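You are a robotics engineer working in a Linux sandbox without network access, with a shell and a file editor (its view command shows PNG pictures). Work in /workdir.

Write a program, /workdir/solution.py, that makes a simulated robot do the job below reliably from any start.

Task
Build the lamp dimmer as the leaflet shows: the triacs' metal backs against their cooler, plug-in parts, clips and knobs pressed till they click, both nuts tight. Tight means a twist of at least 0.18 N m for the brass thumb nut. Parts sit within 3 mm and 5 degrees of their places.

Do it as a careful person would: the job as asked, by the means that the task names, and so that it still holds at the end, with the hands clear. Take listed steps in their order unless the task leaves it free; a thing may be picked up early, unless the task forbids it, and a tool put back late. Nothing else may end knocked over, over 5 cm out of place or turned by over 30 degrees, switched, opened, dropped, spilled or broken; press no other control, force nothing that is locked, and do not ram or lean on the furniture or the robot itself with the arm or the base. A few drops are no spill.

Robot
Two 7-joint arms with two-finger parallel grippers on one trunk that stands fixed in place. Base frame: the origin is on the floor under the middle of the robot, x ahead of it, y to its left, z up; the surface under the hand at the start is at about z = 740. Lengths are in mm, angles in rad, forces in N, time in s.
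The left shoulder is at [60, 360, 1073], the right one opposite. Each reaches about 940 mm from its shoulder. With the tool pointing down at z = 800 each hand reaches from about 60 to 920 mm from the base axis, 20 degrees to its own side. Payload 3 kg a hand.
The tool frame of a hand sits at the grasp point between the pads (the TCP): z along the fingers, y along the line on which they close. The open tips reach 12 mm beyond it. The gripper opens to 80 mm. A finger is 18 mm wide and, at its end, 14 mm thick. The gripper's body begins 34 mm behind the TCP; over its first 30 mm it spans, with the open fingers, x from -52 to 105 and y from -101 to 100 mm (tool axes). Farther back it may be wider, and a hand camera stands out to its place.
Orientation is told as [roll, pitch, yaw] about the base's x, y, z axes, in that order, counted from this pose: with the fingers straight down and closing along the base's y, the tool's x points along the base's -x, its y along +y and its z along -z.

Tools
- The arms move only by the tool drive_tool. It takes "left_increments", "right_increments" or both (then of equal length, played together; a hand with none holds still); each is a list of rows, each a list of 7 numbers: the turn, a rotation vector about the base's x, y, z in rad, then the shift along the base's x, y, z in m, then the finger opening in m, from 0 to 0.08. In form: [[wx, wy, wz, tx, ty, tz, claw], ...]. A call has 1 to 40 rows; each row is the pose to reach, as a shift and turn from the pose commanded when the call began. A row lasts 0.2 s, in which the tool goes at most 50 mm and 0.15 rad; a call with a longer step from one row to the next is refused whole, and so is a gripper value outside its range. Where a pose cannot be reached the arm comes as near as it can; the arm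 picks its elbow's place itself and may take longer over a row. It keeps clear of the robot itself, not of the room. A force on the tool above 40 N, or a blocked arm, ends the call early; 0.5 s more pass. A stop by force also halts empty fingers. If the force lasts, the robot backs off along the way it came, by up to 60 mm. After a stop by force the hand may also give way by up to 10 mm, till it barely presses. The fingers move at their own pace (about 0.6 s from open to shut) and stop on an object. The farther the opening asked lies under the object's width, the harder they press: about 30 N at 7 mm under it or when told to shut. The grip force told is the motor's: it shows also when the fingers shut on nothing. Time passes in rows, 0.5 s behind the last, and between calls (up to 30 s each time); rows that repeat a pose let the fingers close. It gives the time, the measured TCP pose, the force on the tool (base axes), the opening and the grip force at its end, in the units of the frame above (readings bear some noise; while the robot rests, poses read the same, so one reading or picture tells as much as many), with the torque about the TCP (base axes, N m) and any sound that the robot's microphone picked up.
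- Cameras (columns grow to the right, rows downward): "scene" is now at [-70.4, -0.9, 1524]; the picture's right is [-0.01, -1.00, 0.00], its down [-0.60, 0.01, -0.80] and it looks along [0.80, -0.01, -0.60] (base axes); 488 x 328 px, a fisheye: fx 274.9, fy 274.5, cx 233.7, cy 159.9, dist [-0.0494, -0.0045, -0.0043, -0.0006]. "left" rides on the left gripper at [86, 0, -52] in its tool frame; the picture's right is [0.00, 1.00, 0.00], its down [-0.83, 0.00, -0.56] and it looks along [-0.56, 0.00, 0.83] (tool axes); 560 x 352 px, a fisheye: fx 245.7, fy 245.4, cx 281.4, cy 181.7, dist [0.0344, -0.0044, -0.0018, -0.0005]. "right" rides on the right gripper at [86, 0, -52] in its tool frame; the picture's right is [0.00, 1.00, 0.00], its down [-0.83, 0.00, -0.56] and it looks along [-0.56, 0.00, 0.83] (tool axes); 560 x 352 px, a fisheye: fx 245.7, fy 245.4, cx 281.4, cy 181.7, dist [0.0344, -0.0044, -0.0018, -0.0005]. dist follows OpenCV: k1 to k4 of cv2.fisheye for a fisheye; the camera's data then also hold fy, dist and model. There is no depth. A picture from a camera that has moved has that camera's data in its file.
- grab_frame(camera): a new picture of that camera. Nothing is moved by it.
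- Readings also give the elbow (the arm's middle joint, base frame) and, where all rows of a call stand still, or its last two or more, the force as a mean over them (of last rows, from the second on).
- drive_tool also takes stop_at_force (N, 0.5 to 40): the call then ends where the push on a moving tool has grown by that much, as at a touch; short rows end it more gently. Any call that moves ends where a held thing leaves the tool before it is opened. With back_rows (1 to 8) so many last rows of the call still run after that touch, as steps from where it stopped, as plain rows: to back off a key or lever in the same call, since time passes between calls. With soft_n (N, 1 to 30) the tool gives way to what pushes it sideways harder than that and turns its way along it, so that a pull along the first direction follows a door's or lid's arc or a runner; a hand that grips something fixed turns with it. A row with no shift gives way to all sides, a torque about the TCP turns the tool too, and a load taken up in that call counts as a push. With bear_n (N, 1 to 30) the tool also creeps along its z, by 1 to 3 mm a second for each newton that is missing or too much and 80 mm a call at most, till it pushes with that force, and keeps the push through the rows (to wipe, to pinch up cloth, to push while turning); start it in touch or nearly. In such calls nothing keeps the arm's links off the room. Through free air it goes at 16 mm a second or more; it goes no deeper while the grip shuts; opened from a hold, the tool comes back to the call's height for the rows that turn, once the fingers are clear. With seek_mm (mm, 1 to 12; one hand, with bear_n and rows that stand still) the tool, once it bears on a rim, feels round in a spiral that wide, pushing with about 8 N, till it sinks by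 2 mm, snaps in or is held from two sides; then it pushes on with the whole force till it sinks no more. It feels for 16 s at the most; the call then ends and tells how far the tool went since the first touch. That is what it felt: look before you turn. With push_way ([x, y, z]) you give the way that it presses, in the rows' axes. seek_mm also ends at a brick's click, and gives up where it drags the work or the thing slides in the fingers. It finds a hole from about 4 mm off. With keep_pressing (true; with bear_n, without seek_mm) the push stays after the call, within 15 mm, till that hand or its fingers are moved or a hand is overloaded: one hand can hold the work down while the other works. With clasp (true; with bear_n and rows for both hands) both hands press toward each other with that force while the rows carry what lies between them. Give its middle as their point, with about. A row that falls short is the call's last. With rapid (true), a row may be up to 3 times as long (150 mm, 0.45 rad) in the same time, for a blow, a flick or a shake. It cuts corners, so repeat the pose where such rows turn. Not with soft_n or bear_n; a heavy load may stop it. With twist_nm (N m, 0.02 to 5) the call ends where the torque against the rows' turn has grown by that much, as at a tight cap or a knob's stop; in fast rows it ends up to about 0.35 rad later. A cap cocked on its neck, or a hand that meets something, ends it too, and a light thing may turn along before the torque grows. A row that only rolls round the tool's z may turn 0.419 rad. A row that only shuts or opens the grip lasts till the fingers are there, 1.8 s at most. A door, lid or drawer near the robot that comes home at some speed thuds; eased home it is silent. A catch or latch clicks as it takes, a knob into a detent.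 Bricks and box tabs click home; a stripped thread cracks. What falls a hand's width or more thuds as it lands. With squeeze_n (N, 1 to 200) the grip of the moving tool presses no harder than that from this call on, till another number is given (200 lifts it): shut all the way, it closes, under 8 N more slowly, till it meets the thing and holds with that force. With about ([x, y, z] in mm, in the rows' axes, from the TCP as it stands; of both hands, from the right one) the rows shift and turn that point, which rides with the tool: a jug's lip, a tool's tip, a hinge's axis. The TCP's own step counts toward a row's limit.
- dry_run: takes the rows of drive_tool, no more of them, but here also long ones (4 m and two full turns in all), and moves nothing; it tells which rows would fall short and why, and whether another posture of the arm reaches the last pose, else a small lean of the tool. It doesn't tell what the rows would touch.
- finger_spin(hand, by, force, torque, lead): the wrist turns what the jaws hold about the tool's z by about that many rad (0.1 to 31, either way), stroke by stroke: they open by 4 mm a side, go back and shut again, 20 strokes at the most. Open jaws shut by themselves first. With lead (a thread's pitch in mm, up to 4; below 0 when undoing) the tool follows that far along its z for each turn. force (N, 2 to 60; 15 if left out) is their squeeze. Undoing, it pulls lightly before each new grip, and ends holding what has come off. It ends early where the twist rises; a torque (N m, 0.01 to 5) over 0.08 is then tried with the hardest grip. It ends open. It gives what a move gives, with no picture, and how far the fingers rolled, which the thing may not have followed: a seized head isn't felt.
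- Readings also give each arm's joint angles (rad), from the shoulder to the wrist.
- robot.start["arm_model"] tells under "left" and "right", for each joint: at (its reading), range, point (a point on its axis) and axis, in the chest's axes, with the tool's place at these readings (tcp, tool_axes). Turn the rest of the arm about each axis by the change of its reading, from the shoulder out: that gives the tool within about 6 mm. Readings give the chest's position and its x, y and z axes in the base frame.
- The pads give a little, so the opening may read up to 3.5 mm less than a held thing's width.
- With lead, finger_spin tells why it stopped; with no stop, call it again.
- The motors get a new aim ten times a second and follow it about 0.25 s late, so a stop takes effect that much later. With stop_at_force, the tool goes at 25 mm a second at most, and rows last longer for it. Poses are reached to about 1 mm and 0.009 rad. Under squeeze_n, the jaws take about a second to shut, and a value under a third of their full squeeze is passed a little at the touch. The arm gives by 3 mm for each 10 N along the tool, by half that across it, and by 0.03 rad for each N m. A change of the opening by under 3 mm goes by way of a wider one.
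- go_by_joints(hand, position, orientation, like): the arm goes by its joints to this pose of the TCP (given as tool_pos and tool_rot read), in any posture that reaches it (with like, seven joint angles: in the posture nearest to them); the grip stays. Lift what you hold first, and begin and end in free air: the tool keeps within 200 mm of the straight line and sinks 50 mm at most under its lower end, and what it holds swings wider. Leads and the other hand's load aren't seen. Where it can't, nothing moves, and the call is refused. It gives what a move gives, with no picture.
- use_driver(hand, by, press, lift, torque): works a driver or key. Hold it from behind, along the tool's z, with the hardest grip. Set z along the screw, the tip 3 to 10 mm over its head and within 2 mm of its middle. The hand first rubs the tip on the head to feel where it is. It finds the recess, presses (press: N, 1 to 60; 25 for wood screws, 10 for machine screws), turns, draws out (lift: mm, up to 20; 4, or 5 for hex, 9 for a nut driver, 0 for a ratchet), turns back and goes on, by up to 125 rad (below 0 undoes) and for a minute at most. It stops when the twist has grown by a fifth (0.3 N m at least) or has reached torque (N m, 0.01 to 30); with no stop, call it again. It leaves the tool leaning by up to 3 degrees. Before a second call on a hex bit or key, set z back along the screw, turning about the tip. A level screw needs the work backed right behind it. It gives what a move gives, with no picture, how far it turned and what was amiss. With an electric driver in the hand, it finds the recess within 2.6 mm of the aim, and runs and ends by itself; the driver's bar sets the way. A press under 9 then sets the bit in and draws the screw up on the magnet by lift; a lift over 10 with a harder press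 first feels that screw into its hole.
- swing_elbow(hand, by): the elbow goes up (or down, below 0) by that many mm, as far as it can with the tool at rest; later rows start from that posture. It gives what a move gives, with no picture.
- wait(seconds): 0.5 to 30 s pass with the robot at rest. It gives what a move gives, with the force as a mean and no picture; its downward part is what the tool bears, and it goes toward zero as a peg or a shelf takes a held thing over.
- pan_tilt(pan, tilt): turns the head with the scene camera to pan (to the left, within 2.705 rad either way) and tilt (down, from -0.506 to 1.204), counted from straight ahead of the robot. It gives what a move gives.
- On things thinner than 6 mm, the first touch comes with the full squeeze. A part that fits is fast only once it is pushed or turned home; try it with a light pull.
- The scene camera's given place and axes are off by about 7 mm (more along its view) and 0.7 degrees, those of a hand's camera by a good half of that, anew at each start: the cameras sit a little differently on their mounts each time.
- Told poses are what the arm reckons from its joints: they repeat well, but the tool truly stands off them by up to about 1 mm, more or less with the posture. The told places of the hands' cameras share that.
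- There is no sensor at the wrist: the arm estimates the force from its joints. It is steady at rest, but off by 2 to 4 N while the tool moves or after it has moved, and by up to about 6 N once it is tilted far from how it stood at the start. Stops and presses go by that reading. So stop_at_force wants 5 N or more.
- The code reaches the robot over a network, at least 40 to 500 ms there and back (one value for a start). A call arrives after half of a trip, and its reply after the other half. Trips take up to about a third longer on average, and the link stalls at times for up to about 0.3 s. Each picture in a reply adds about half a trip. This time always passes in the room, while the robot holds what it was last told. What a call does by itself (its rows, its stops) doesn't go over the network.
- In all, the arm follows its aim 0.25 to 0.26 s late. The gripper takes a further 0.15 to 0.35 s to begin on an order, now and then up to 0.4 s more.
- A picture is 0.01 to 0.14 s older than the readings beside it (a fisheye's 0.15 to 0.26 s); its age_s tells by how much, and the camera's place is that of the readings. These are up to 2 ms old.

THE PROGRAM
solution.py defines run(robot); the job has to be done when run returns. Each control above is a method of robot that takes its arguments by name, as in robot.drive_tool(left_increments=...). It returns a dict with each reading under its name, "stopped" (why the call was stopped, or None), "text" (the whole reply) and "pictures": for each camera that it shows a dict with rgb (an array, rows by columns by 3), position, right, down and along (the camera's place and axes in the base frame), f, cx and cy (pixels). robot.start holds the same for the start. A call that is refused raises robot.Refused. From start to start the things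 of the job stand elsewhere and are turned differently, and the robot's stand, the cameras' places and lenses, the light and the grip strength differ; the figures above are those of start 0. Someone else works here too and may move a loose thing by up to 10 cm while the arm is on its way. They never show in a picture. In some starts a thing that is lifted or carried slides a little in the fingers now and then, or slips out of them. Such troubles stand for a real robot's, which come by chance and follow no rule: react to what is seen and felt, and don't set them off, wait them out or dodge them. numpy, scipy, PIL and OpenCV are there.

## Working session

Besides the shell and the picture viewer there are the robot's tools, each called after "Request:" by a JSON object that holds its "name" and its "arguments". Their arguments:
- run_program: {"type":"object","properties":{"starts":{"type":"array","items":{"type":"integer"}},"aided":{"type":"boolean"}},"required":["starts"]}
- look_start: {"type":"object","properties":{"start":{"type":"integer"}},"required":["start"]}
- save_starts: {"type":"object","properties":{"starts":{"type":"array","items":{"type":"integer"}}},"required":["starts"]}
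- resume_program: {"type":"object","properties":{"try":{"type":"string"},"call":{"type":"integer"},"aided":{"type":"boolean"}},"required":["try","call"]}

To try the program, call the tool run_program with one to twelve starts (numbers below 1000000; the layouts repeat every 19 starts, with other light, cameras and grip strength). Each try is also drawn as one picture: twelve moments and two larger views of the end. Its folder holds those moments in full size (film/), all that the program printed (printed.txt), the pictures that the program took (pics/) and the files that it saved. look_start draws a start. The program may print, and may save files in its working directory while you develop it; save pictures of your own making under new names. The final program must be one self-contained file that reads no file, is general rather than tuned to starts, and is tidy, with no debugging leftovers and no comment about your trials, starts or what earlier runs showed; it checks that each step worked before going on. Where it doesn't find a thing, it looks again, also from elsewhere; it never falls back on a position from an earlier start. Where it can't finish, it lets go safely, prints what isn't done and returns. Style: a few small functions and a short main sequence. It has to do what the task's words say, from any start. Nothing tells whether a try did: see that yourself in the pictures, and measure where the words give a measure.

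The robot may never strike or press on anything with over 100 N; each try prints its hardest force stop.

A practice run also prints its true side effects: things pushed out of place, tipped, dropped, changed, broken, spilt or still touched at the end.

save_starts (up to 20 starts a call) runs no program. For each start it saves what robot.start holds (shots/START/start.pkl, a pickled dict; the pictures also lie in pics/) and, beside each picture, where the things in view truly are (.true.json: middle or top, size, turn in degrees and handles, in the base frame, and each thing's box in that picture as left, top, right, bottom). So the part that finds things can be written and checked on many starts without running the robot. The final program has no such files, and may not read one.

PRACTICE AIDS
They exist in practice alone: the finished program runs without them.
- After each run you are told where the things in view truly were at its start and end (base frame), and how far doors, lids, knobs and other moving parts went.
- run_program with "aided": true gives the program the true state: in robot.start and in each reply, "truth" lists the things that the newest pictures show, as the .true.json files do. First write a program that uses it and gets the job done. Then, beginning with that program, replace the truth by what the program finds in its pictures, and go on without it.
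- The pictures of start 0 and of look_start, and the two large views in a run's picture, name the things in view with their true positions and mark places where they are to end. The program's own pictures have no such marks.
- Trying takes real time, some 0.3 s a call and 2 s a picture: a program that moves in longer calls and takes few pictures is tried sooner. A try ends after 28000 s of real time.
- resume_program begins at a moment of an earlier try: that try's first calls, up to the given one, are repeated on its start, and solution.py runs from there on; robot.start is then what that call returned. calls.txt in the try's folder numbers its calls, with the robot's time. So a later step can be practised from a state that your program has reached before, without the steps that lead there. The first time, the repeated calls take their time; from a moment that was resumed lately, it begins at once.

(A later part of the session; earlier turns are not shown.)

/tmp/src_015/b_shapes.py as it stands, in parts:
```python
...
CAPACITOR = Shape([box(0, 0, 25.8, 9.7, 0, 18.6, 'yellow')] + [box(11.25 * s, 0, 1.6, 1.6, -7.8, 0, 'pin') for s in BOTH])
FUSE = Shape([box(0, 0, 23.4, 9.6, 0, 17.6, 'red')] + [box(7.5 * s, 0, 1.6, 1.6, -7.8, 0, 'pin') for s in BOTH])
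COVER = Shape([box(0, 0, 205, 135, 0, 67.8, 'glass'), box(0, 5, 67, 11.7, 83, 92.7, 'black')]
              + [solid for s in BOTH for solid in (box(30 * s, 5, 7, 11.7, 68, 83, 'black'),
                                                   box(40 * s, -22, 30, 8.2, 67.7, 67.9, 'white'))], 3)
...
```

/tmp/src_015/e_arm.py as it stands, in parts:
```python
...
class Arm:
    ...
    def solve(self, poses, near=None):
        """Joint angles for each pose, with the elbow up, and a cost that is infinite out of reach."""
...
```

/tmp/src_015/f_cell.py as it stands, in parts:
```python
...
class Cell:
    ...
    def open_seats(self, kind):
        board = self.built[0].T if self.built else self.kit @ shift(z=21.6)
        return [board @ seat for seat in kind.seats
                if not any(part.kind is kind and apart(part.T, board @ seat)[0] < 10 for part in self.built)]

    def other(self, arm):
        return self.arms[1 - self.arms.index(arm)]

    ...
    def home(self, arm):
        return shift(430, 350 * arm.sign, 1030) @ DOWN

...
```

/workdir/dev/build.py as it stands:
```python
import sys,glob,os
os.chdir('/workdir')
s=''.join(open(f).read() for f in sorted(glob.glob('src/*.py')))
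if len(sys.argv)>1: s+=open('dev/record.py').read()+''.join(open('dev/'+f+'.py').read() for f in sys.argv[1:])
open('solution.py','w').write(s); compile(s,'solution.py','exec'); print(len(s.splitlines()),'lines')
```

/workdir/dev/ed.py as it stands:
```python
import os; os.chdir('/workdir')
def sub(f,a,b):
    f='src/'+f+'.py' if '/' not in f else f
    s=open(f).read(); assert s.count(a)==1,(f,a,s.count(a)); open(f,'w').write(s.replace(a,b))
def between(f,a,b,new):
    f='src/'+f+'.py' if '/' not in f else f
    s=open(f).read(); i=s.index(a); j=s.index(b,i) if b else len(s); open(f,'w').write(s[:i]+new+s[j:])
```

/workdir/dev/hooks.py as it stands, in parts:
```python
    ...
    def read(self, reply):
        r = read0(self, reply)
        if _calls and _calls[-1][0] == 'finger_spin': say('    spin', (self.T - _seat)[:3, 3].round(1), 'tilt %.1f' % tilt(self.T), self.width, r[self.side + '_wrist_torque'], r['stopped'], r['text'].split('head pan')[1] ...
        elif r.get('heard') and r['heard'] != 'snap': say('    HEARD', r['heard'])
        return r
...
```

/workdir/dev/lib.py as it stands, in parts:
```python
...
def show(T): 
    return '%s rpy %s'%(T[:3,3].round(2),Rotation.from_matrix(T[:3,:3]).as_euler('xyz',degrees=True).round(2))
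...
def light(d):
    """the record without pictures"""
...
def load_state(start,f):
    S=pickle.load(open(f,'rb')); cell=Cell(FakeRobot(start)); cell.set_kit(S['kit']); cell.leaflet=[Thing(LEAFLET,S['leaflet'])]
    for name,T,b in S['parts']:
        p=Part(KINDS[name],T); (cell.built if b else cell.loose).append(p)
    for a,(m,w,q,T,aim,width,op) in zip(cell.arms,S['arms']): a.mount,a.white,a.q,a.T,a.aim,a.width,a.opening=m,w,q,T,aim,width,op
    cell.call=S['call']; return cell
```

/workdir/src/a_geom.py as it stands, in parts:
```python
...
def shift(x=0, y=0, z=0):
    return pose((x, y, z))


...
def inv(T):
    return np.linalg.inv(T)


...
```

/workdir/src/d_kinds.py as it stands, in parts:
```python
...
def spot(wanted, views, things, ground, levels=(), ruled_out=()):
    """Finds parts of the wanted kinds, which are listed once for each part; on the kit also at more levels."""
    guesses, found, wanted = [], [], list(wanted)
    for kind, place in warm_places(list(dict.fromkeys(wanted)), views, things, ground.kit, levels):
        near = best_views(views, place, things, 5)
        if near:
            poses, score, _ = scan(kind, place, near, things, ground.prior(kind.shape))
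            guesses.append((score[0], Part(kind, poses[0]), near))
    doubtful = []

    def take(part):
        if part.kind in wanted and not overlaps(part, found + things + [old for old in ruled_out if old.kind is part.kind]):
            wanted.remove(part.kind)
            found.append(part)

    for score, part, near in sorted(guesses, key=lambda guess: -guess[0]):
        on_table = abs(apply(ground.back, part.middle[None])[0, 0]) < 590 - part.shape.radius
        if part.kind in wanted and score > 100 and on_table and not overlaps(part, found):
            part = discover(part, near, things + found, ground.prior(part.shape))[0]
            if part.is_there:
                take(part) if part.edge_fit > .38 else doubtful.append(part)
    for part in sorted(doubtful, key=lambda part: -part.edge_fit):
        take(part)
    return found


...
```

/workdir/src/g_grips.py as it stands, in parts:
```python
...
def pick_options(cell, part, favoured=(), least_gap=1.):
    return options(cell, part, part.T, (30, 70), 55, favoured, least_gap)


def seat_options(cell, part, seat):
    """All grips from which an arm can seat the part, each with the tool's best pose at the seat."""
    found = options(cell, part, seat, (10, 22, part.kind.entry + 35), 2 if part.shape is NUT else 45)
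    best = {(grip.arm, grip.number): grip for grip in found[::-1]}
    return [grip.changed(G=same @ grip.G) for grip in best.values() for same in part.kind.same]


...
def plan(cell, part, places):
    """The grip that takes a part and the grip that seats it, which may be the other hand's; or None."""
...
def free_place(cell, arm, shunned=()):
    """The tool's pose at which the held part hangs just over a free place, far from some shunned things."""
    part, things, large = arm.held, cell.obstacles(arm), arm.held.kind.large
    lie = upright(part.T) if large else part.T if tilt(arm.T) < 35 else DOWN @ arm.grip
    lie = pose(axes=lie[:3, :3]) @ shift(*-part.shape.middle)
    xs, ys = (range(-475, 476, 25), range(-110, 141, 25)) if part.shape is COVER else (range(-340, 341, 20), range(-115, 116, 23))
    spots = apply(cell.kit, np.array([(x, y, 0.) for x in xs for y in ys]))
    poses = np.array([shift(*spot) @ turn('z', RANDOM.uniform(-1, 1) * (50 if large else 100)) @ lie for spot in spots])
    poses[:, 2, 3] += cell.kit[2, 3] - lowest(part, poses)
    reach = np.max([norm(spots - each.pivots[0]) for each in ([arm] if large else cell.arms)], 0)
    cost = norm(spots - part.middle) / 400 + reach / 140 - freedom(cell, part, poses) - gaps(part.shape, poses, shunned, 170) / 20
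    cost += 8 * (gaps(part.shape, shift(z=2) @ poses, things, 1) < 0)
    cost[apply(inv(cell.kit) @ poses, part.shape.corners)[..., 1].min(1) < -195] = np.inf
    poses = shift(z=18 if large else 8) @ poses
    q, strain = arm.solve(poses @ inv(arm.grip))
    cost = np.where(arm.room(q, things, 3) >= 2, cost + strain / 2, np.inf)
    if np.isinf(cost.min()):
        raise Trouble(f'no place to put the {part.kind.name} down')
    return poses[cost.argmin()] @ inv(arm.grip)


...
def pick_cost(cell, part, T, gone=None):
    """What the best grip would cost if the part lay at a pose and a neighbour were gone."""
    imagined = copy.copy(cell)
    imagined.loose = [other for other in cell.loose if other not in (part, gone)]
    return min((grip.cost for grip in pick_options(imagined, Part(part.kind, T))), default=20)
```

View /workdir/runs/015_start15/film.png

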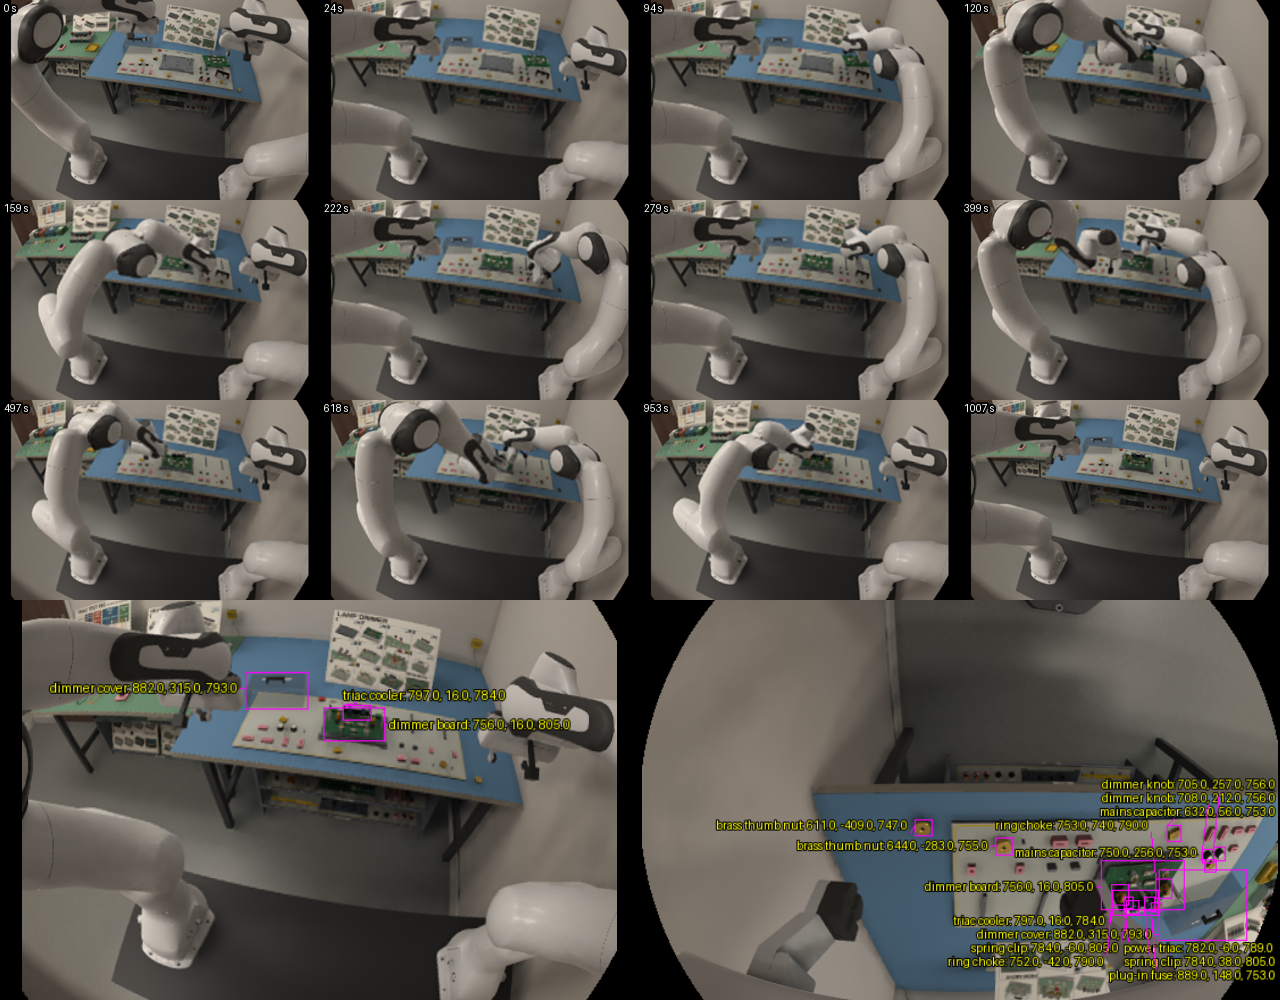

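```bash
cd /workdir; export OMP_NUM_THREADS=1 OPENBLAS_NUM_THREADS=1; python3 - <<'E'
exec(open('dev/ed.py').read())
sub('d_kinds','< 590 - part.shape.radius','< 590 - .6 * part.shape.radius')
sub('g_grips','range(-475, 476, 25), range(-110, 141, 25)','range(-450, 451, 25), range(-110, 141, 25)')
E
cat > /tmp/t1.py <<'E'
exec(open('/workdir/dev/lib.py').read())
start=light('runs/015_start15')[0]
for shun in (1,1,1,0,0,0):
    cell=load_state(start,'runs/015_start15/state_08.pkl')
    cov=[p for p in cell.loose if p.shape is COVER][0]; fuse=[p for p in cell.loose if p.shape is FUSE][0]
    if not shun: cell.loose=[p for p in cell.loose if p.shape not in (FUSE,CAPACITOR)]
    seat=cell.open_seats(cov.kind)[0]
    g=pick_options(cell,cov,least_gap=-.9)[0]; a=g.arm
    a.T=shift(z=75)@g.tool; a.q=a.solve(a.T[None])[0][0]; a.width=67; a.held=cov; a.grip=inv(g.G); cov.T=a.T@a.grip
    b=cell.other(a); b.T=cell.home(b); b.q=b.solve(b.T[None])[0][0]
    t=time.time(); tool=free_place(cell,a,[fuse] if shun else []); t=time.time()-t
    cov.T=shift(z=-18)@tool@a.grip; a.held=None
    o=plan(cell,cov,seat_options(cell,cov,seat))
    print(shun,show(inv(cell.kit)@cov.T),'%.0fs'%t,o and (o[0].arm.side,o[0].width,round(o[0].cost,1),round(o[1].cost,1)), pick_cost(cell,fuse,fuse.T) if shun else '', [round(pick_cost(cell,p,p.T),1) for p in cell.loose if p.shape is CAPACITOR])
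E
python3 /tmp/t1.py
```

```text
1 [-450.   40.    0.] rpy [  0.   -0.  143.2] 1s ('left', np.int64(12), np.float64(1.4), np.float64(1.5)) 3.092583582556593 [np.float64(2.1), np.float64(2.5)]
1 [-450.   40.    0.] rpy [  0.   -0.  152.2] 1s ('left', np.int64(12), np.float64(1.4), np.float64(1.5)) 3.3256026784070483 [np.float64(2.2), np.float64(2.6)]
1 [-450.   40.    0.] rpy [  0.    -0.   149.03] 1s ('left', np.int64(12), np.float64(1.5), np.float64(1.4)) 3.2786643871549725 [np.float64(2.2), np.float64(2.5)]
0 [-450.   40.    0.] rpy [  0.    -0.   164.68] 1s ('left', np.int64(12), np.float64(1.5), np.float64(1.4))  []
0 [-450.   40.    0.] rpy [  0.    -0.   178.75] 1s ('left', np.int64(12), np.float64(1.4), np.float64(1.4))  []
0 [-450.   40.    0.] rpy [  0.    -0.   159.94] 1s ('left', np.int64(12), np.float64(1.4), np.float64(1.5))  []
```

```bash
cd /workdir; for r in 5 6 8 10 17; do echo == $r; grep -E "spin|tighten|NUT|TROUBLE" runs/015_start$r/log.txt | cut -c1-230 | sed -n '/NUT/,$p'; done | head -90
```

```text
== 5
[738] NUT [ t=1140 ]
[771]   -- tighten
[774]     spin [-0.1 -0.3 24.3] tilt 0.5 38.5 [-0.05, -0.04, -0.09] None ['fingers rolled: 12.008', 'strokes: 5']
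[778]     spin [ 0.5 -1.1 15.5] tilt 0.4 39.4 [0.0, -0.11, -0.16] None ['fingers rolled: 12.008', 'strokes: 5']
[783]     spin [ 0.4 -0.9 15.4] tilt 0.9 38.3 [-0.22, -0.28, -0.08] None ['fingers rolled: 12.008', 'strokes: 5']
[788]     spin [-0.1 -1.  16.7] tilt 0.1 38.5 [0.09, -0.27, -0.23] None ['fingers rolled: 10.385', 'strokes: 4']
[793]     spin [-0.2 -1.2 17.4] tilt 0.3 38.3 [-0.16, -0.04, -0.16] the twist at the wrist rose to the torque asked for ['fingers rolled: 0.035', 'strokes: 2', 'stopped: the twist at the wrist rose to the torque asked for']
[797] NUT [ t=1421 ]
[835]   -- tighten
[841]     spin [-0.3 -0.3 21. ] tilt 0.8 38.3 [0.01, -0.11, -0.22] None ['fingers rolled: 12.008', 'strokes: 6']
[846]     spin [-0.2 -0.  15.1] tilt 0.5 38.5 [-0.05, -0.2, -0.12] None ['fingers rolled: 12.008', 'strokes: 5']
[851]     spin [-0.6  0.4 15.2] tilt 0.5 38.3 [0.01, -0.1, -0.12] None ['fingers rolled: 12.008', 'strokes: 5']
[856]     spin [-0.  -0.5 16.7] tilt 0.3 38.5 [-0.09, -0.17, -0.07] None ['fingers rolled: 9.948', 'strokes: 8']
[861]     spin [-0.   0.6 16.4] tilt 0.2 39.1 [-0.01, 0.05, -0.06] None ['fingers rolled: 3.997', 'strokes: 4']
[866]     spin [-0.3  0.6 17.2] tilt 0.2 39.4 [0.02, -0.18, -0.16] the twist at the wrist rose to the torque asked for ['fingers rolled: 0.035', 'strokes: 2', 'stopped: the twist at the wrist rose to the torque asked for']
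== 6
[733] NUT [ t=1466 ]
[772]   -- tighten
[777]     spin [-0.3  0.4 21. ] tilt 0.3 38.9 [0.01, 0.22, 0.03] None ['fingers rolled: 12.008', 'strokes: 5']
[782]     spin [ 0.4  0.6 16. ] tilt 0.7 38.9 [-0.3, 0.19, 0.18] None ['fingers rolled: 12.008', 'strokes: 5']
[787]     spin [ 0.6  0.5 16.6] tilt 0.7 38.9 [0.16, 0.24, -0.08] None ['fingers rolled: 12.008', 'strokes: 5']
[792]     spin [ 0.1  0.5 18. ] tilt 0.1 39.4 [-0.15, 0.28, 0.06] the twist at the wrist rose to the torque asked for ['fingers rolled: 2.88', 'strokes: 4', 'stopped: the twist at the wrist rose to the torque asked for']
[796] NUT [ t=1739 ]
[832]   -- tighten
[837]     spin [-0.6  0.2 20.8] tilt 0.6 38.6 [-0.06, 0.04, 0.26] None ['fingers rolled: 12.008', 'strokes: 5']
[842]     spin [-1.1  0.2 16.6] tilt 0.4 39.4 [0.05, 0.2, 0.13] None ['fingers rolled: 12.008', 'strokes: 5']
[847]     spin [-0.8 -0.1 16.2] tilt 0.7 38.3 [0.08, 0.16, 0.13] None ['fingers rolled: 12.008', 'strokes: 5']
[852]     spin [-0.8 -0.2 17.5] tilt 0.4 38.6 [-0.05, 0.13, 0.17] the twist at the wrist rose to the torque asked for ['fingers rolled: 7.226', 'strokes: 5', 'stopped: the twist at the wrist rose to the torque asked for']
== 8
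[663] NUT [ t=1004 ]
[695]   -- tighten
[700]     spin [-1.2  0.7 20.8] tilt 0.7 38.8 [-0.09, -0.02, 0.01] None ['fingers rolled: 12.008', 'strokes: 5']
[705]     spin [-1.1  0.5 14.7] tilt 0.7 39.1 [-0.09, 0.14, 0.22] None ['fingers rolled: 12.008', 'strokes: 5']
[710]     spin [-0.8 -0.5 14.2] tilt 0.5 39.1 [-0.16, 0.11, -0.02] None ['fingers rolled: 12.008', 'strokes: 5']
[714]     spin [-0.1 -0.6 16.4] tilt 0.2 39.4 [-0.26, 0.1, 0.04] None ['fingers rolled: 10.751', 'strokes: 8']
[719]     spin [-0.7 -0.  16.5] tilt 0.4 37.7 [-0.23, 0.0, 0.04] None ['fingers rolled: 3.997', 'strokes: 2']
[724]     spin [-0.5 -0.7 16.6] tilt 0.3 39.4 [-0.24, 0.0, 0.01] the twist at the wrist rose to the torque asked for ['fingers rolled: 0.192', 'strokes: 2', 'stopped: the twist at the wrist rose to the torque asked for']
[728] NUT [ t=1311 ]
[763]   -- tighten
[768]     spin [ 0.6  0.1 20.5] tilt 0.7 39.4 [-0.14, 0.05, 0.02] None ['fingers rolled: 12.008', 'strokes: 5']
[773]     spin [ 0.7  0.1 14.7] tilt 0.3 38.4 [-0.13, 0.09, 0.19] None ['fingers rolled: 12.008', 'strokes: 6']
[778]     spin [-0.5  0.2 14.9] tilt 0.8 38.4 [-0.18, 0.1, -0.02] None ['fingers rolled: 12.008', 'strokes: 6']
[783]     spin [-0.3 -0.8 15.9] tilt 0.3 38.4 [-0.32, 0.12, -0.06] the twist at the wrist rose to the torque asked for ['fingers rolled: 2.862', 'strokes: 4', 'stopped: the twist at the wrist rose to the torque asked for']
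== 10
[855] NUT [ t=1332 ]
[886]   -- tighten
[890]     spin [-0.7 -0.3 20.6] tilt 0.5 38.4 [0.1, -0.16, -0.04] None ['fingers rolled: 12.008', 'strokes: 6']
[895]     spin [-0.7 -0.5 15.9] tilt 0.2 38.4 [0.17, -0.07, -0.04] None ['fingers rolled: 12.008', 'strokes: 6']
[898]     spin [-0.4 -0.4 15.2] tilt 0.2 38.4 [0.12, -0.11, 0.02] None ['fingers rolled: 12.008', 'strokes: 5']
[903]     spin [-0.5 -0.3 15.8] tilt 0.5 38.8 [0.19, -0.18, -0.02] None ['fingers rolled: 8.814', 'strokes: 5']
[908]     spin [-0.6 -0.5 17.4] tilt 0.7 38.4 [0.11, -0.2, -0.01] the twist at the wrist rose to the torque asked for ['fingers rolled: 0.367', 'strokes: 2', 'stopped: the twist at the wrist rose to the torque asked for']
[912] NUT [ t=1603 ]
[930] TROUBLE the right arm did not get there: stopped (right hand): the held thing left the tool; the commanded pose is now the measured one
[981] TROUBLE the hands cannot meet
[1039]   -- tighten
[1044]     spin [ 1.7  0.2 19.9] tilt 0.2 38.4 [0.11, -0.34, -0.17] None ['fingers rolled: 12.008', 'strokes: 5']
[1049]     spin [ 1.2  0.7 14.3] tilt 0.7 38.4 [0.2, -0.17, -0.2] None ['fingers rolled: 12.008', 'strokes: 5']
[1054]     spin [ 0.8  0.5 14. ] tilt 0.7 38.4 [0.01, -0.04, -0.3] None ['fingers rolled: 12.008', 'strokes: 5']
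[1059]     spin [-0.   1.  16.8] tilt 0.6 38.4 [0.13, 0.09, -0.14] None ['fingers rolled: 6.842', 'strokes: 6']
[1064]     spin [ 0.4  0.9 17. ] tilt 0.2 38.4 [0.22, -0.31, -0.13] the twist at the wrist rose to the torque asked for ['fingers rolled: 0.384', 'strokes: 2', 'stopped: the twist at the wrist rose to the torque asked for']
== 17
[695] NUT [ t=1112 ]
[739]   -- tighten
[744]     spin [-1.1  0.8 21.8] tilt 0.6 38.9 [0.18, 0.0, -0.03] None ['fingers rolled: 12.008', 'strokes: 5']
[749]     spin [-0.3  0.8 15.1] tilt 0.9 39.1 [0.3, -0.1, -0.1] None ['fingers rolled: 12.008', 'strokes: 5']
[754]     spin [-1.  -0.3 14.5] tilt 0.7 38.9 [0.2, -0.16, -0.01] None ['fingers rolled: 12.008', 'strokes: 6']
[759]     spin [-0.9  0.9 19. ] tilt 0.1 39.4 [0.37, -0.07, -0.11] None ['fingers rolled: 12.008', 'strokes: 7']
[764]     spin [-0.8  0.9 18.4] tilt 0.2 38.0 [0.24, 0.0, -0.05] None ['fingers rolled: 3.997', 'strokes: 3']
[769]     spin [-0.6  1.2 17.3] tilt 0.2 39.4 [0.3, -0.07, -0.05] the twist at the wrist rose to the torque asked for ['fingers rolled: 0.035', 'strokes: 2', 'stopped: the twist at the wrist rose to the torque asked for']
[773] NUT [ t=1457 ]
[814]   -- tighten
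[819]     spin [-1.2  0.9 22.8] tilt 0.4 38.3 [0.13, -0.19, 0.03] None ['fingers rolled: 12.008', 'strokes: 5']
[824]     spin [-0.6  1.2 14.7] tilt 0.7 38.3 [0.13, -0.03, -0.08] None ['fingers rolled: 12.008', 'strokes: 6']
[829]     spin [-0.8  1.5 14.8] tilt 0.6 38.6 [0.08, 0.08, -0.11] None ['fingers rolled: 12.008', 'strokes: 6']
[834]     spin [-0.9  1.8 17.3] tilt 0.6 38.6 [-0.07, -0.02, 0.04] None ['fingers rolled: 11.414', 'strokes: 8']
[839]     spin [-0.6  1.3 16.4] tilt 0.5 38.3 [0.26, -0.08, -0.06] the twist at the wrist rose to the torque asked for ['fingers rolled: 0.035', 'strokes: 2', 'stopped: the twist at the wrist rose to the torque asked for']
```

```bash
cd /workdir; python3 dev/build.py hooks; rm -rf /tmp/src_016; cp -r src /tmp/src_016
```

```text
2044 lines
```

Request:
{"name": "run_program", "arguments": {"starts": [51,34,39,21,30,33,37], "aided": true}}

```text
start 51: the program ran to its end; ended at 1790 s after 1005 calls; force stops 0; side effects: none; picture: runs/016_start51/film.png
truly, at the start (base frame, mm): dimmer board middle [796.0, -361.0, 792.0], turned -77.0 degrees; triac cooler middle [568.0, -294.0, 770.0], turned 4.0 degrees; dimmer cover middle [717.0, 225.0, 794.0], turned -90.0 degrees; power triac middle [540.0, -195.0, 766.0], turned -90.0 degrees; power triac middle [540.0, -240.0, 766.0], turned -90.0 degrees; spring clip middle [601.0, -168.0, 761.0], turned 151.0 degrees; spring clip middle [578.0, -231.0, 761.0], turned 103.0 degrees; ring choke middle [537.0, 341.0, 755.0], turned -12.0 degrees; ring choke middle [474.0, 276.0, 747.0], turned -36.0 degrees; mains capacitor middle [823.0, 159.0, 745.0], turned -164.0 degrees; mains capacitor middle [487.0, 167.0, 745.0], turned -19.0 degrees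; plug-in fuse middle [528.0, 2.0, 753.0], turned -160.0 degrees; brass thumb nut middle [474.0, -327.0, 747.0], turned -155.0 degrees; brass thumb nut middle [489.0, -378.0, 747.0], turned 58.0 degrees; dimmer knob middle [603.0, 125.0, 756.0], turned -90.0 degrees; dimmer knob middle [600.0, 198.0, 756.0], turned 38.0 degrees
truly, at the end (base frame, mm): dimmer board middle [655.0, -35.0, 805.0], turned -90.0 degrees; triac cooler middle [696.0, -34.0, 784.0], turned -90.0 degrees; dimmer cover middle [655.0, -35.0, 806.0], turned -89.0 degrees; power triac middle [681.0, -57.0, 789.0], turned -90.0 degrees; power triac middle [681.0, -12.0, 789.0], turned -90.0 degrees; spring clip middle [683.0, -56.0, 805.0], turned -88.0 degrees; spring clip middle [683.0, -12.0, 805.0], turned 91.0 degrees; ring choke middle [652.0, -93.0, 790.0], turned 90.0 degrees; ring choke middle [651.0, 23.0, 790.0], turned 90.0 degrees; mains capacitor middle [644.0, -56.0, 786.0], turned -90.0 degrees; mains capacitor middle [644.0, -14.0, 785.0], turned 90.0 degrees; plug-in fuse middle [612.0, -36.0, 784.0], turned 90.0 degrees; brass thumb nut middle [655.0, -120.0, 834.0], turned 129.0 degrees; brass thumb nut middle [655.0, 50.0, 834.0], turned 166.0 degrees; dimmer knob middle [612.0, 5.0, 838.0], turned -34.0 degrees; dimmer knob middle [612.0, -75.0, 838.0], turned 57.0 degrees
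Starting again with the choke: the choke does not sit in the fingers as it did
Starting again with the fuse: the left arm did not get there: stopped (left hand): the held thing left the tool; the commanded pose is now the measured one
Starting again with the capacitor: the capacitor had no room to be taken
Starting again with the capacitor: the capacitor had no room to be taken
cpu 158 s, 310 MB

start 34: the program ran to its end; ended at 2511 s after 1131 calls; force stops 0; side effects: none; picture: runs/016_start34/film.png
truly, at the start (base frame, mm): dimmer board middle [846.0, -261.0, 795.0], turned 104.0 degrees; triac cooler middle [699.0, -290.0, 771.0], turned 80.0 degrees; dimmer cover middle [882.0, 315.0, 793.0], turned 97.0 degrees; power triac middle [640.0, -145.0, 766.0], turned -90.0 degrees; power triac middle [640.0, -190.0, 766.0], turned -90.0 degrees; spring clip middle [735.0, -142.0, 761.0], turned -34.0 degrees; spring clip middle [741.0, -184.0, 761.0], turned 45.0 degrees; ring choke middle [774.0, 166.0, 755.0], turned 164.0 degrees; ring choke middle [687.0, 399.0, 754.0], turned -96.0 degrees; mains capacitor middle [632.0, 56.0, 753.0], turned 112.0 degrees; mains capacitor middle [750.0, 256.0, 753.0], turned -116.0 degrees; plug-in fuse middle [879.0, 156.0, 753.0], turned -73.0 degrees; brass thumb nut middle [644.0, -283.0, 755.0], turned -124.0 degrees; brass thumb nut middle [611.0, -409.0, 747.0], turned 175.0 degrees; dimmer knob middle [708.0, 212.0, 756.0], turned 160.0 degrees; dimmer knob middle [705.0, 257.0, 756.0], turned 167.0 degrees
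truly, at the end (base frame, mm): dimmer board middle [755.0, 14.0, 805.0], turned -91.0 degrees; triac cooler middle [796.0, 14.0, 784.0], turned -91.0 degrees; dimmer cover middle [755.0, 14.0, 806.0], turned -91.0 degrees; power triac middle [781.0, -7.0, 789.0], turned -91.0 degrees; power triac middle [781.0, 36.0, 788.0], turned -90.0 degrees; spring clip middle [782.0, -8.0, 805.0], turned 89.0 degrees; spring clip middle [783.0, 36.0, 805.0], turned 90.0 degrees; ring choke middle [752.0, 72.0, 790.0], turned -91.0 degrees; ring choke middle [750.0, -44.0, 790.0], turned -91.0 degrees; mains capacitor middle [744.0, 35.0, 785.0], turned -91.0 degrees; mains capacitor middle [744.0, -6.0, 785.0], turned 89.0 degrees; plug-in fuse middle [712.0, 15.0, 784.0], turned -91.0 degrees; brass thumb nut middle [754.0, -70.0, 834.0], turned 77.0 degrees; brass thumb nut middle [755.0, -225.0, 755.0], turned -17.0 degrees; dimmer knob middle [708.0, 212.0, 756.0], turned 160.0 degrees; dimmer knob middle [705.0, 257.0, 756.0], turned 167.0 degrees
Starting again with the clip: the fingers did not close on the clip as planned
Starting again with the clip: the fingers did not close on the clip as planned
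Starting again with the fuse: the fuse had no room to be taken
Starting again with the nut: the nut had no room to be taken
Starting again with the nut: the right arm did not get there: stopped (right hand): the held thing left the tool; the commanded pose is now the measured one
Starting again with the nut: the nut had no room to be taken
Starting again with the nut: the nut had no room to be taken
Starting again with the nut: the nut had no room to be taken
Starting again with the nut: the nut had no room to be taken
Starting again with the nut: the nut had no room to be taken
Starting again with the nut: the nut had no room to be taken
Starting again with the nut: the nut had no room to be taken
Starting again with the nut: the nut had no room to be taken
Giving up, as a nut could not be built in.
Not built in: nut, knob, knob
cpu 259 s, 306 MB

start 39: the program ran to its end; ended at 1915 s after 1009 calls; force stops 0; side effects: none; picture: runs/016_start39/film.png
truly, at the start (base frame, mm): dimmer board middle [836.0, -297.0, 794.0], turned 177.0 degrees; triac cooler middle [664.0, -406.0, 760.0], turned 44.0 degrees; dimmer cover middle [808.0, 251.0, 794.0], turned -172.0 degrees; power triac middle [590.0, -195.0, 766.0], turned -90.0 degrees; power triac middle [590.0, -240.0, 766.0], turned -90.0 degrees; spring clip middle [749.0, -196.0, 761.0], turned 143.0 degrees; spring clip middle [638.0, -274.0, 761.0], turned -177.0 degrees; ring choke middle [525.0, 76.0, 747.0], turned -31.0 degrees; ring choke middle [592.0, -154.0, 755.0], turned 133.0 degrees; mains capacitor middle [761.0, 99.0, 753.0], turned -18.0 degrees; mains capacitor middle [604.0, 258.0, 753.0], turned 126.0 degrees; plug-in fuse middle [595.0, 88.0, 753.0],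 turned -69.0 degrees; brass thumb nut middle [590.0, -300.0, 755.0], turned 90.0 degrees; brass thumb nut middle [523.0, -311.0, 747.0], turned 136.0 degrees; dimmer knob middle [673.0, 137.0, 756.0], turned 158.0 degrees; dimmer knob middle [648.0, 220.0, 756.0], turned -103.0 degrees
truly, at the end (base frame, mm): dimmer board middle [705.0, -35.0, 805.0], turned -90.0 degrees; triac cooler middle [746.0, -34.0, 784.0], turned -90.0 degrees; dimmer cover middle [705.0, -33.0, 806.0], turned -90.0 degrees; power triac middle [731.0, -56.0, 789.0], turned -90.0 degrees; power triac middle [731.0, -13.0, 789.0], turned -90.0 degrees; spring clip middle [733.0, -56.0, 805.0], turned 91.0 degrees; spring clip middle [733.0, -12.0, 805.0], turned 89.0 degrees; ring choke middle [702.0, 23.0, 790.0], turned 90.0 degrees; ring choke middle [701.0, -93.0, 790.0], turned -90.0 degrees; mains capacitor middle [694.0, -13.0, 785.0], turned -90.0 degrees; mains capacitor middle [694.0, -55.0, 785.0], turned -90.0 degrees; plug-in fuse middle [662.0, -35.0, 784.0], turned -90.0 degrees; brass thumb nut middle [705.0, -119.0, 834.0], turned 63.0 degrees; brass thumb nut middle [705.0, 51.0, 834.0], turned 91.0 degrees; dimmer knob middle [662.0, 6.0, 838.0], turned -162.0 degrees; dimmer knob middle [662.0, -74.0, 838.0], turned -50.0 degrees
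Starting again with the capacitor: the capacitor had no room to be taken
Starting again with the capacitor: the capacitor had no room to be taken
Starting again with the capacitor: the capacitor had no room to be taken
cpu 181 s, 317 MB

start 21: the program ran to its end; ended at 1799 s after 875 calls; force stops 0; side effects: none; picture: runs/016_start21/film.png
truly, at the start (base frame, mm): dimmer board middle [789.0, -361.0, 793.0], turned -92.0 degrees; triac cooler middle [621.0, -327.0, 762.0], turned -122.0 degrees; dimmer cover middle [703.0, 279.0, 794.0], turned -91.0 degrees; power triac middle [540.0, -195.0, 766.0], turned -90.0 degrees; power triac middle [540.0, -240.0, 766.0], turned -90.0 degrees; spring clip middle [637.0, -199.0, 761.0], turned -11.0 degrees; spring clip middle [646.0, -235.0, 761.0], turned -45.0 degrees; ring choke middle [476.0, 234.0, 747.0], turned 32.0 degrees; ring choke middle [490.0, 17.0, 747.0], turned -95.0 degrees; mains capacitor middle [495.0, 66.0, 748.0], turned 83.0 degrees; mains capacitor middle [489.0, 121.0, 753.0], turned -102.0 degrees; plug-in fuse middle [599.0, 335.0, 753.0], turned -96.0 degrees; brass thumb nut middle [476.0, -312.0, 747.0], turned 6.0 degrees; brass thumb nut middle [545.0, -409.0, 755.0], turned -92.0 degrees; dimmer knob middle [567.0, 104.0, 756.0], turned 89.0 degrees; dimmer knob middle [603.0, 185.0, 756.0], turned -90.0 degrees
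truly, at the end (base frame, mm): dimmer board middle [655.0, -35.0, 805.0], turned -90.0 degrees; triac cooler middle [697.0, -35.0, 784.0], turned -90.0 degrees; dimmer cover middle [655.0, -35.0, 806.0], turned -90.0 degrees; power triac middle [681.0, -57.0, 788.0], turned -89.0 degrees; power triac middle [681.0, -13.0, 789.0], turned -90.0 degrees; spring clip middle [683.0, -57.0, 805.0], turned 93.0 degrees; spring clip middle [683.0, -13.0, 805.0], turned -91.0 degrees; ring choke middle [652.0, -93.0, 790.0], turned -90.0 degrees; ring choke middle [651.0, 23.0, 790.0], turned 90.0 degrees; mains capacitor middle [644.0, -14.0, 785.0], turned 90.0 degrees; mains capacitor middle [644.0, -56.0, 785.0], turned 90.0 degrees; plug-in fuse middle [612.0, -36.0, 785.0], turned -90.0 degrees; brass thumb nut middle [655.0, -120.0, 834.0], turned -108.0 degrees; brass thumb nut middle [655.0, 50.0, 834.0], turned -48.0 degrees; dimmer knob middle [612.0, 5.0, 838.0], turned 85.0 degrees; dimmer knob middle [612.0, -75.0, 838.0], turned -161.0 degrees
Starting again with the choke: the choke had no room to be taken
Starting again with the fuse: the fuse is not where it was
cpu 133 s, 322 MB

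start 30: the program ran to its end; ended at 1733 s after 881 calls; force stops 0; side effects: none; picture: runs/016_start30/film.png
truly, at the start (base frame, mm): dimmer board middle [660.0, -283.0, 795.0], turned -91.0 degrees; triac cooler middle [506.0, -270.0, 767.0], turned -94.0 degrees; dimmer cover middle [647.0, 374.0, 792.0], turned -54.0 degrees; power triac middle [440.0, -145.0, 766.0], turned -90.0 degrees; power triac middle [440.0, -190.0, 766.0], turned -90.0 degrees; spring clip middle [476.0, -161.0, 761.0], turned 14.0 degrees; spring clip middle [463.0, -227.0, 761.0], turned -113.0 degrees; ring choke middle [408.0, 231.0, 755.0], turned 65.0 degrees; ring choke middle [397.0, 415.0, 747.0], turned 168.0 degrees; mains capacitor middle [651.0, 165.0, 753.0], turned -7.0 degrees; mains capacitor middle [454.0, 53.0, 753.0], turned -3.0 degrees; plug-in fuse middle [477.0, 403.0, 750.0], turned 94.0 degrees; brass thumb nut middle [369.0, -301.0, 747.0], turned -173.0 degrees; brass thumb nut middle [445.0, -337.0, 755.0], turned -169.0 degrees; dimmer knob middle [481.0, 190.0, 756.0], turned -50.0 degrees; dimmer knob middle [503.0, 235.0, 756.0], turned -90.0 degrees
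truly, at the end (base frame, mm): dimmer board middle [554.0, 15.0, 805.0], turned -90.0 degrees; triac cooler middle [596.0, 15.0, 784.0], turned -90.0 degrees; dimmer cover middle [555.0, 16.0, 806.0], turned -90.0 degrees; power triac middle [580.0, 37.0, 788.0], turned -91.0 degrees; spring clip middle [583.0, -7.0, 805.0], turned -90.0 degrees; spring clip middle [583.0, 37.0, 805.0], turned -91.0 degrees; ring choke middle [551.0, 73.0, 790.0], turned 90.0 degrees; ring choke middle [551.0, -43.0, 790.0], turned -90.0 degrees; mains capacitor middle [543.0, -6.0, 785.0], turned -90.0 degrees; plug-in fuse middle [511.0, 15.0, 784.0], turned 90.0 degrees; brass thumb nut middle [554.0, 100.0, 834.0], turned -121.0 degrees; brass thumb nut middle [554.0, -70.0, 834.0], turned 135.0 degrees; dimmer knob middle [512.0, 55.0, 838.0], turned -1.0 degrees; dimmer knob middle [511.0, -25.0, 838.0], turned -133.0 degrees
Starting again with the fuse: the fuse had no room to be taken
cpu 138 s, 301 MB

start 33: the program ran to its end; ended at 1804 s after 913 calls; force stops 0; side effects: none; picture: runs/016_start33/film.png
truly, at the start (base frame, mm): dimmer board middle [689.0, -177.0, 795.0], turned -37.0 degrees; triac cooler middle [551.0, -240.0, 771.0], turned -90.0 degrees; dimmer cover middle [719.0, 390.0, 793.0], turned -72.0 degrees; power triac middle [490.0, -95.0, 766.0], turned -90.0 degrees; power triac middle [490.0, -140.0, 766.0], turned -90.0 degrees; spring clip middle [550.0, -95.0, 763.0], turned -90.0 degrees; spring clip middle [550.0, -140.0, 763.0], turned -90.0 degrees; ring choke middle [485.0, 452.0, 753.0], turned -99.0 degrees; ring choke middle [692.0, 234.0, 755.0], turned -125.0 degrees; mains capacitor middle [446.0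, 72.0, 749.0], turned 113.0 degrees; mains capacitor middle [466.0, 312.0, 753.0], turned 50.0 degrees; plug-in fuse middle [716.0, 121.0, 753.0], turned -117.0 degrees; brass thumb nut middle [490.0, -200.0, 755.0], turned 90.0 degrees; brass thumb nut middle [443.0, -235.0, 749.0], turned 53.0 degrees; dimmer knob middle [529.0, 227.0, 756.0], turned -172.0 degrees; dimmer knob middle [526.0, 343.0, 756.0], turned 36.0 degrees
truly, at the end (base frame, mm): dimmer board middle [604.0, 65.0, 805.0], turned -90.0 degrees; triac cooler middle [646.0, 65.0, 784.0], turned -90.0 degrees; dimmer cover middle [605.0, 66.0, 806.0], turned -89.0 degrees; power triac middle [631.0, 43.0, 789.0], turned -90.0 degrees; power triac middle [630.0, 87.0, 789.0], turned -90.0 degrees; spring clip middle [633.0, 43.0, 805.0], turned -90.0 degrees; spring clip middle [632.0, 87.0, 805.0], turned -90.0 degrees; ring choke middle [601.0, 7.0, 790.0], turned -90.0 degrees; ring choke middle [600.0, 123.0, 790.0], turned 90.0 degrees; mains capacitor middle [593.0, 85.0, 785.0], turned -90.0 degrees; mains capacitor middle [594.0, 44.0, 785.0], turned -90.0 degrees; plug-in fuse middle [561.0, 64.0, 785.0], turned -90.0 degrees; brass thumb nut middle [605.0, -19.0, 834.0], turned 57.0 degrees; brass thumb nut middle [604.0, 151.0, 834.0], turned 65.0 degrees; dimmer knob middle [561.0, 105.0, 838.0], turned -154.0 degrees; dimmer knob middle [562.0, 25.0, 838.0], turned 74.0 degrees
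Starting again with the choke: the choke cannot be handed over as it sits
Starting again with the capacitor: the capacitor has slid too far in the fingers
cpu 128 s, 318 MB

start 37: the program ran to its end; ended at 1542 s after 848 calls; force stops 0; side effects: none; picture: runs/016_start37/film.png
truly, at the start (base frame, mm): dimmer board middle [632.0, -249.0, 795.0], turned 67.0 degrees; triac cooler middle [501.0, -240.0, 771.0], turned -90.0 degrees; dimmer cover middle [617.0, 325.0, 794.0], turned -90.0 degrees; power triac middle [440.0, -95.0, 766.0], turned -90.0 degrees; power triac middle [440.0, -140.0, 766.0], turned -90.0 degrees; spring clip middle [547.0, -109.0, 761.0], turned 139.0 degrees; spring clip middle [499.0, -174.0, 761.0], turned -179.0 degrees; ring choke middle [401.0, 201.0, 753.0], turned 6.0 degrees; ring choke middle [700.0, 77.0, 755.0], turned 43.0 degrees; mains capacitor middle [453.0, 479.0, 745.0], turned -41.0 degrees; mains capacitor middle [525.0, 481.0, 745.0], turned 119.0 degrees; plug-in fuse middle [447.0, 395.0, 764.0], turned 31.0 degrees; brass thumb nut middle [448.0, -251.0, 755.0], turned -53.0 degrees; brass thumb nut middle [452.0, -325.0, 749.0], turned 54.0 degrees; dimmer knob middle [519.0, 207.0, 756.0], turned -118.0 degrees; dimmer knob middle [517.0, 310.0, 756.0], turned 75.0 degrees
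truly, at the end (base frame, mm): dimmer board middle [555.0, 65.0, 805.0], turned -90.0 degrees; triac cooler middle [597.0, 65.0, 784.0], turned -90.0 degrees; dimmer cover middle [555.0, 67.0, 806.0], turned -90.0 degrees; power triac middle [581.0, 43.0, 788.0], turned -90.0 degrees; power triac middle [581.0, 87.0, 788.0], turned -90.0 degrees; spring clip middle [583.0, 43.0, 805.0], turned -91.0 degrees; spring clip middle [583.0, 87.0, 805.0], turned -89.0 degrees; ring choke middle [552.0, 7.0, 790.0], turned -90.0 degrees; ring choke middle [551.0, 123.0, 790.0], turned 90.0 degrees; mains capacitor middle [544.0, 45.0, 785.0], turned 90.0 degrees; mains capacitor middle [544.0, 86.0, 785.0], turned 90.0 degrees; plug-in fuse middle [512.0, 65.0, 784.0], turned 90.0 degrees; brass thumb nut middle [555.0, -20.0, 834.0], turned 17.0 degrees; brass thumb nut middle [556.0, 150.0, 834.0], turned 91.0 degrees; dimmer knob middle [512.0, 105.0, 838.0], turned 139.0 degrees; dimmer knob middle [512.0, 25.0, 838.0], turned 10.0 degrees
cpu 124 s, 315 MB
```

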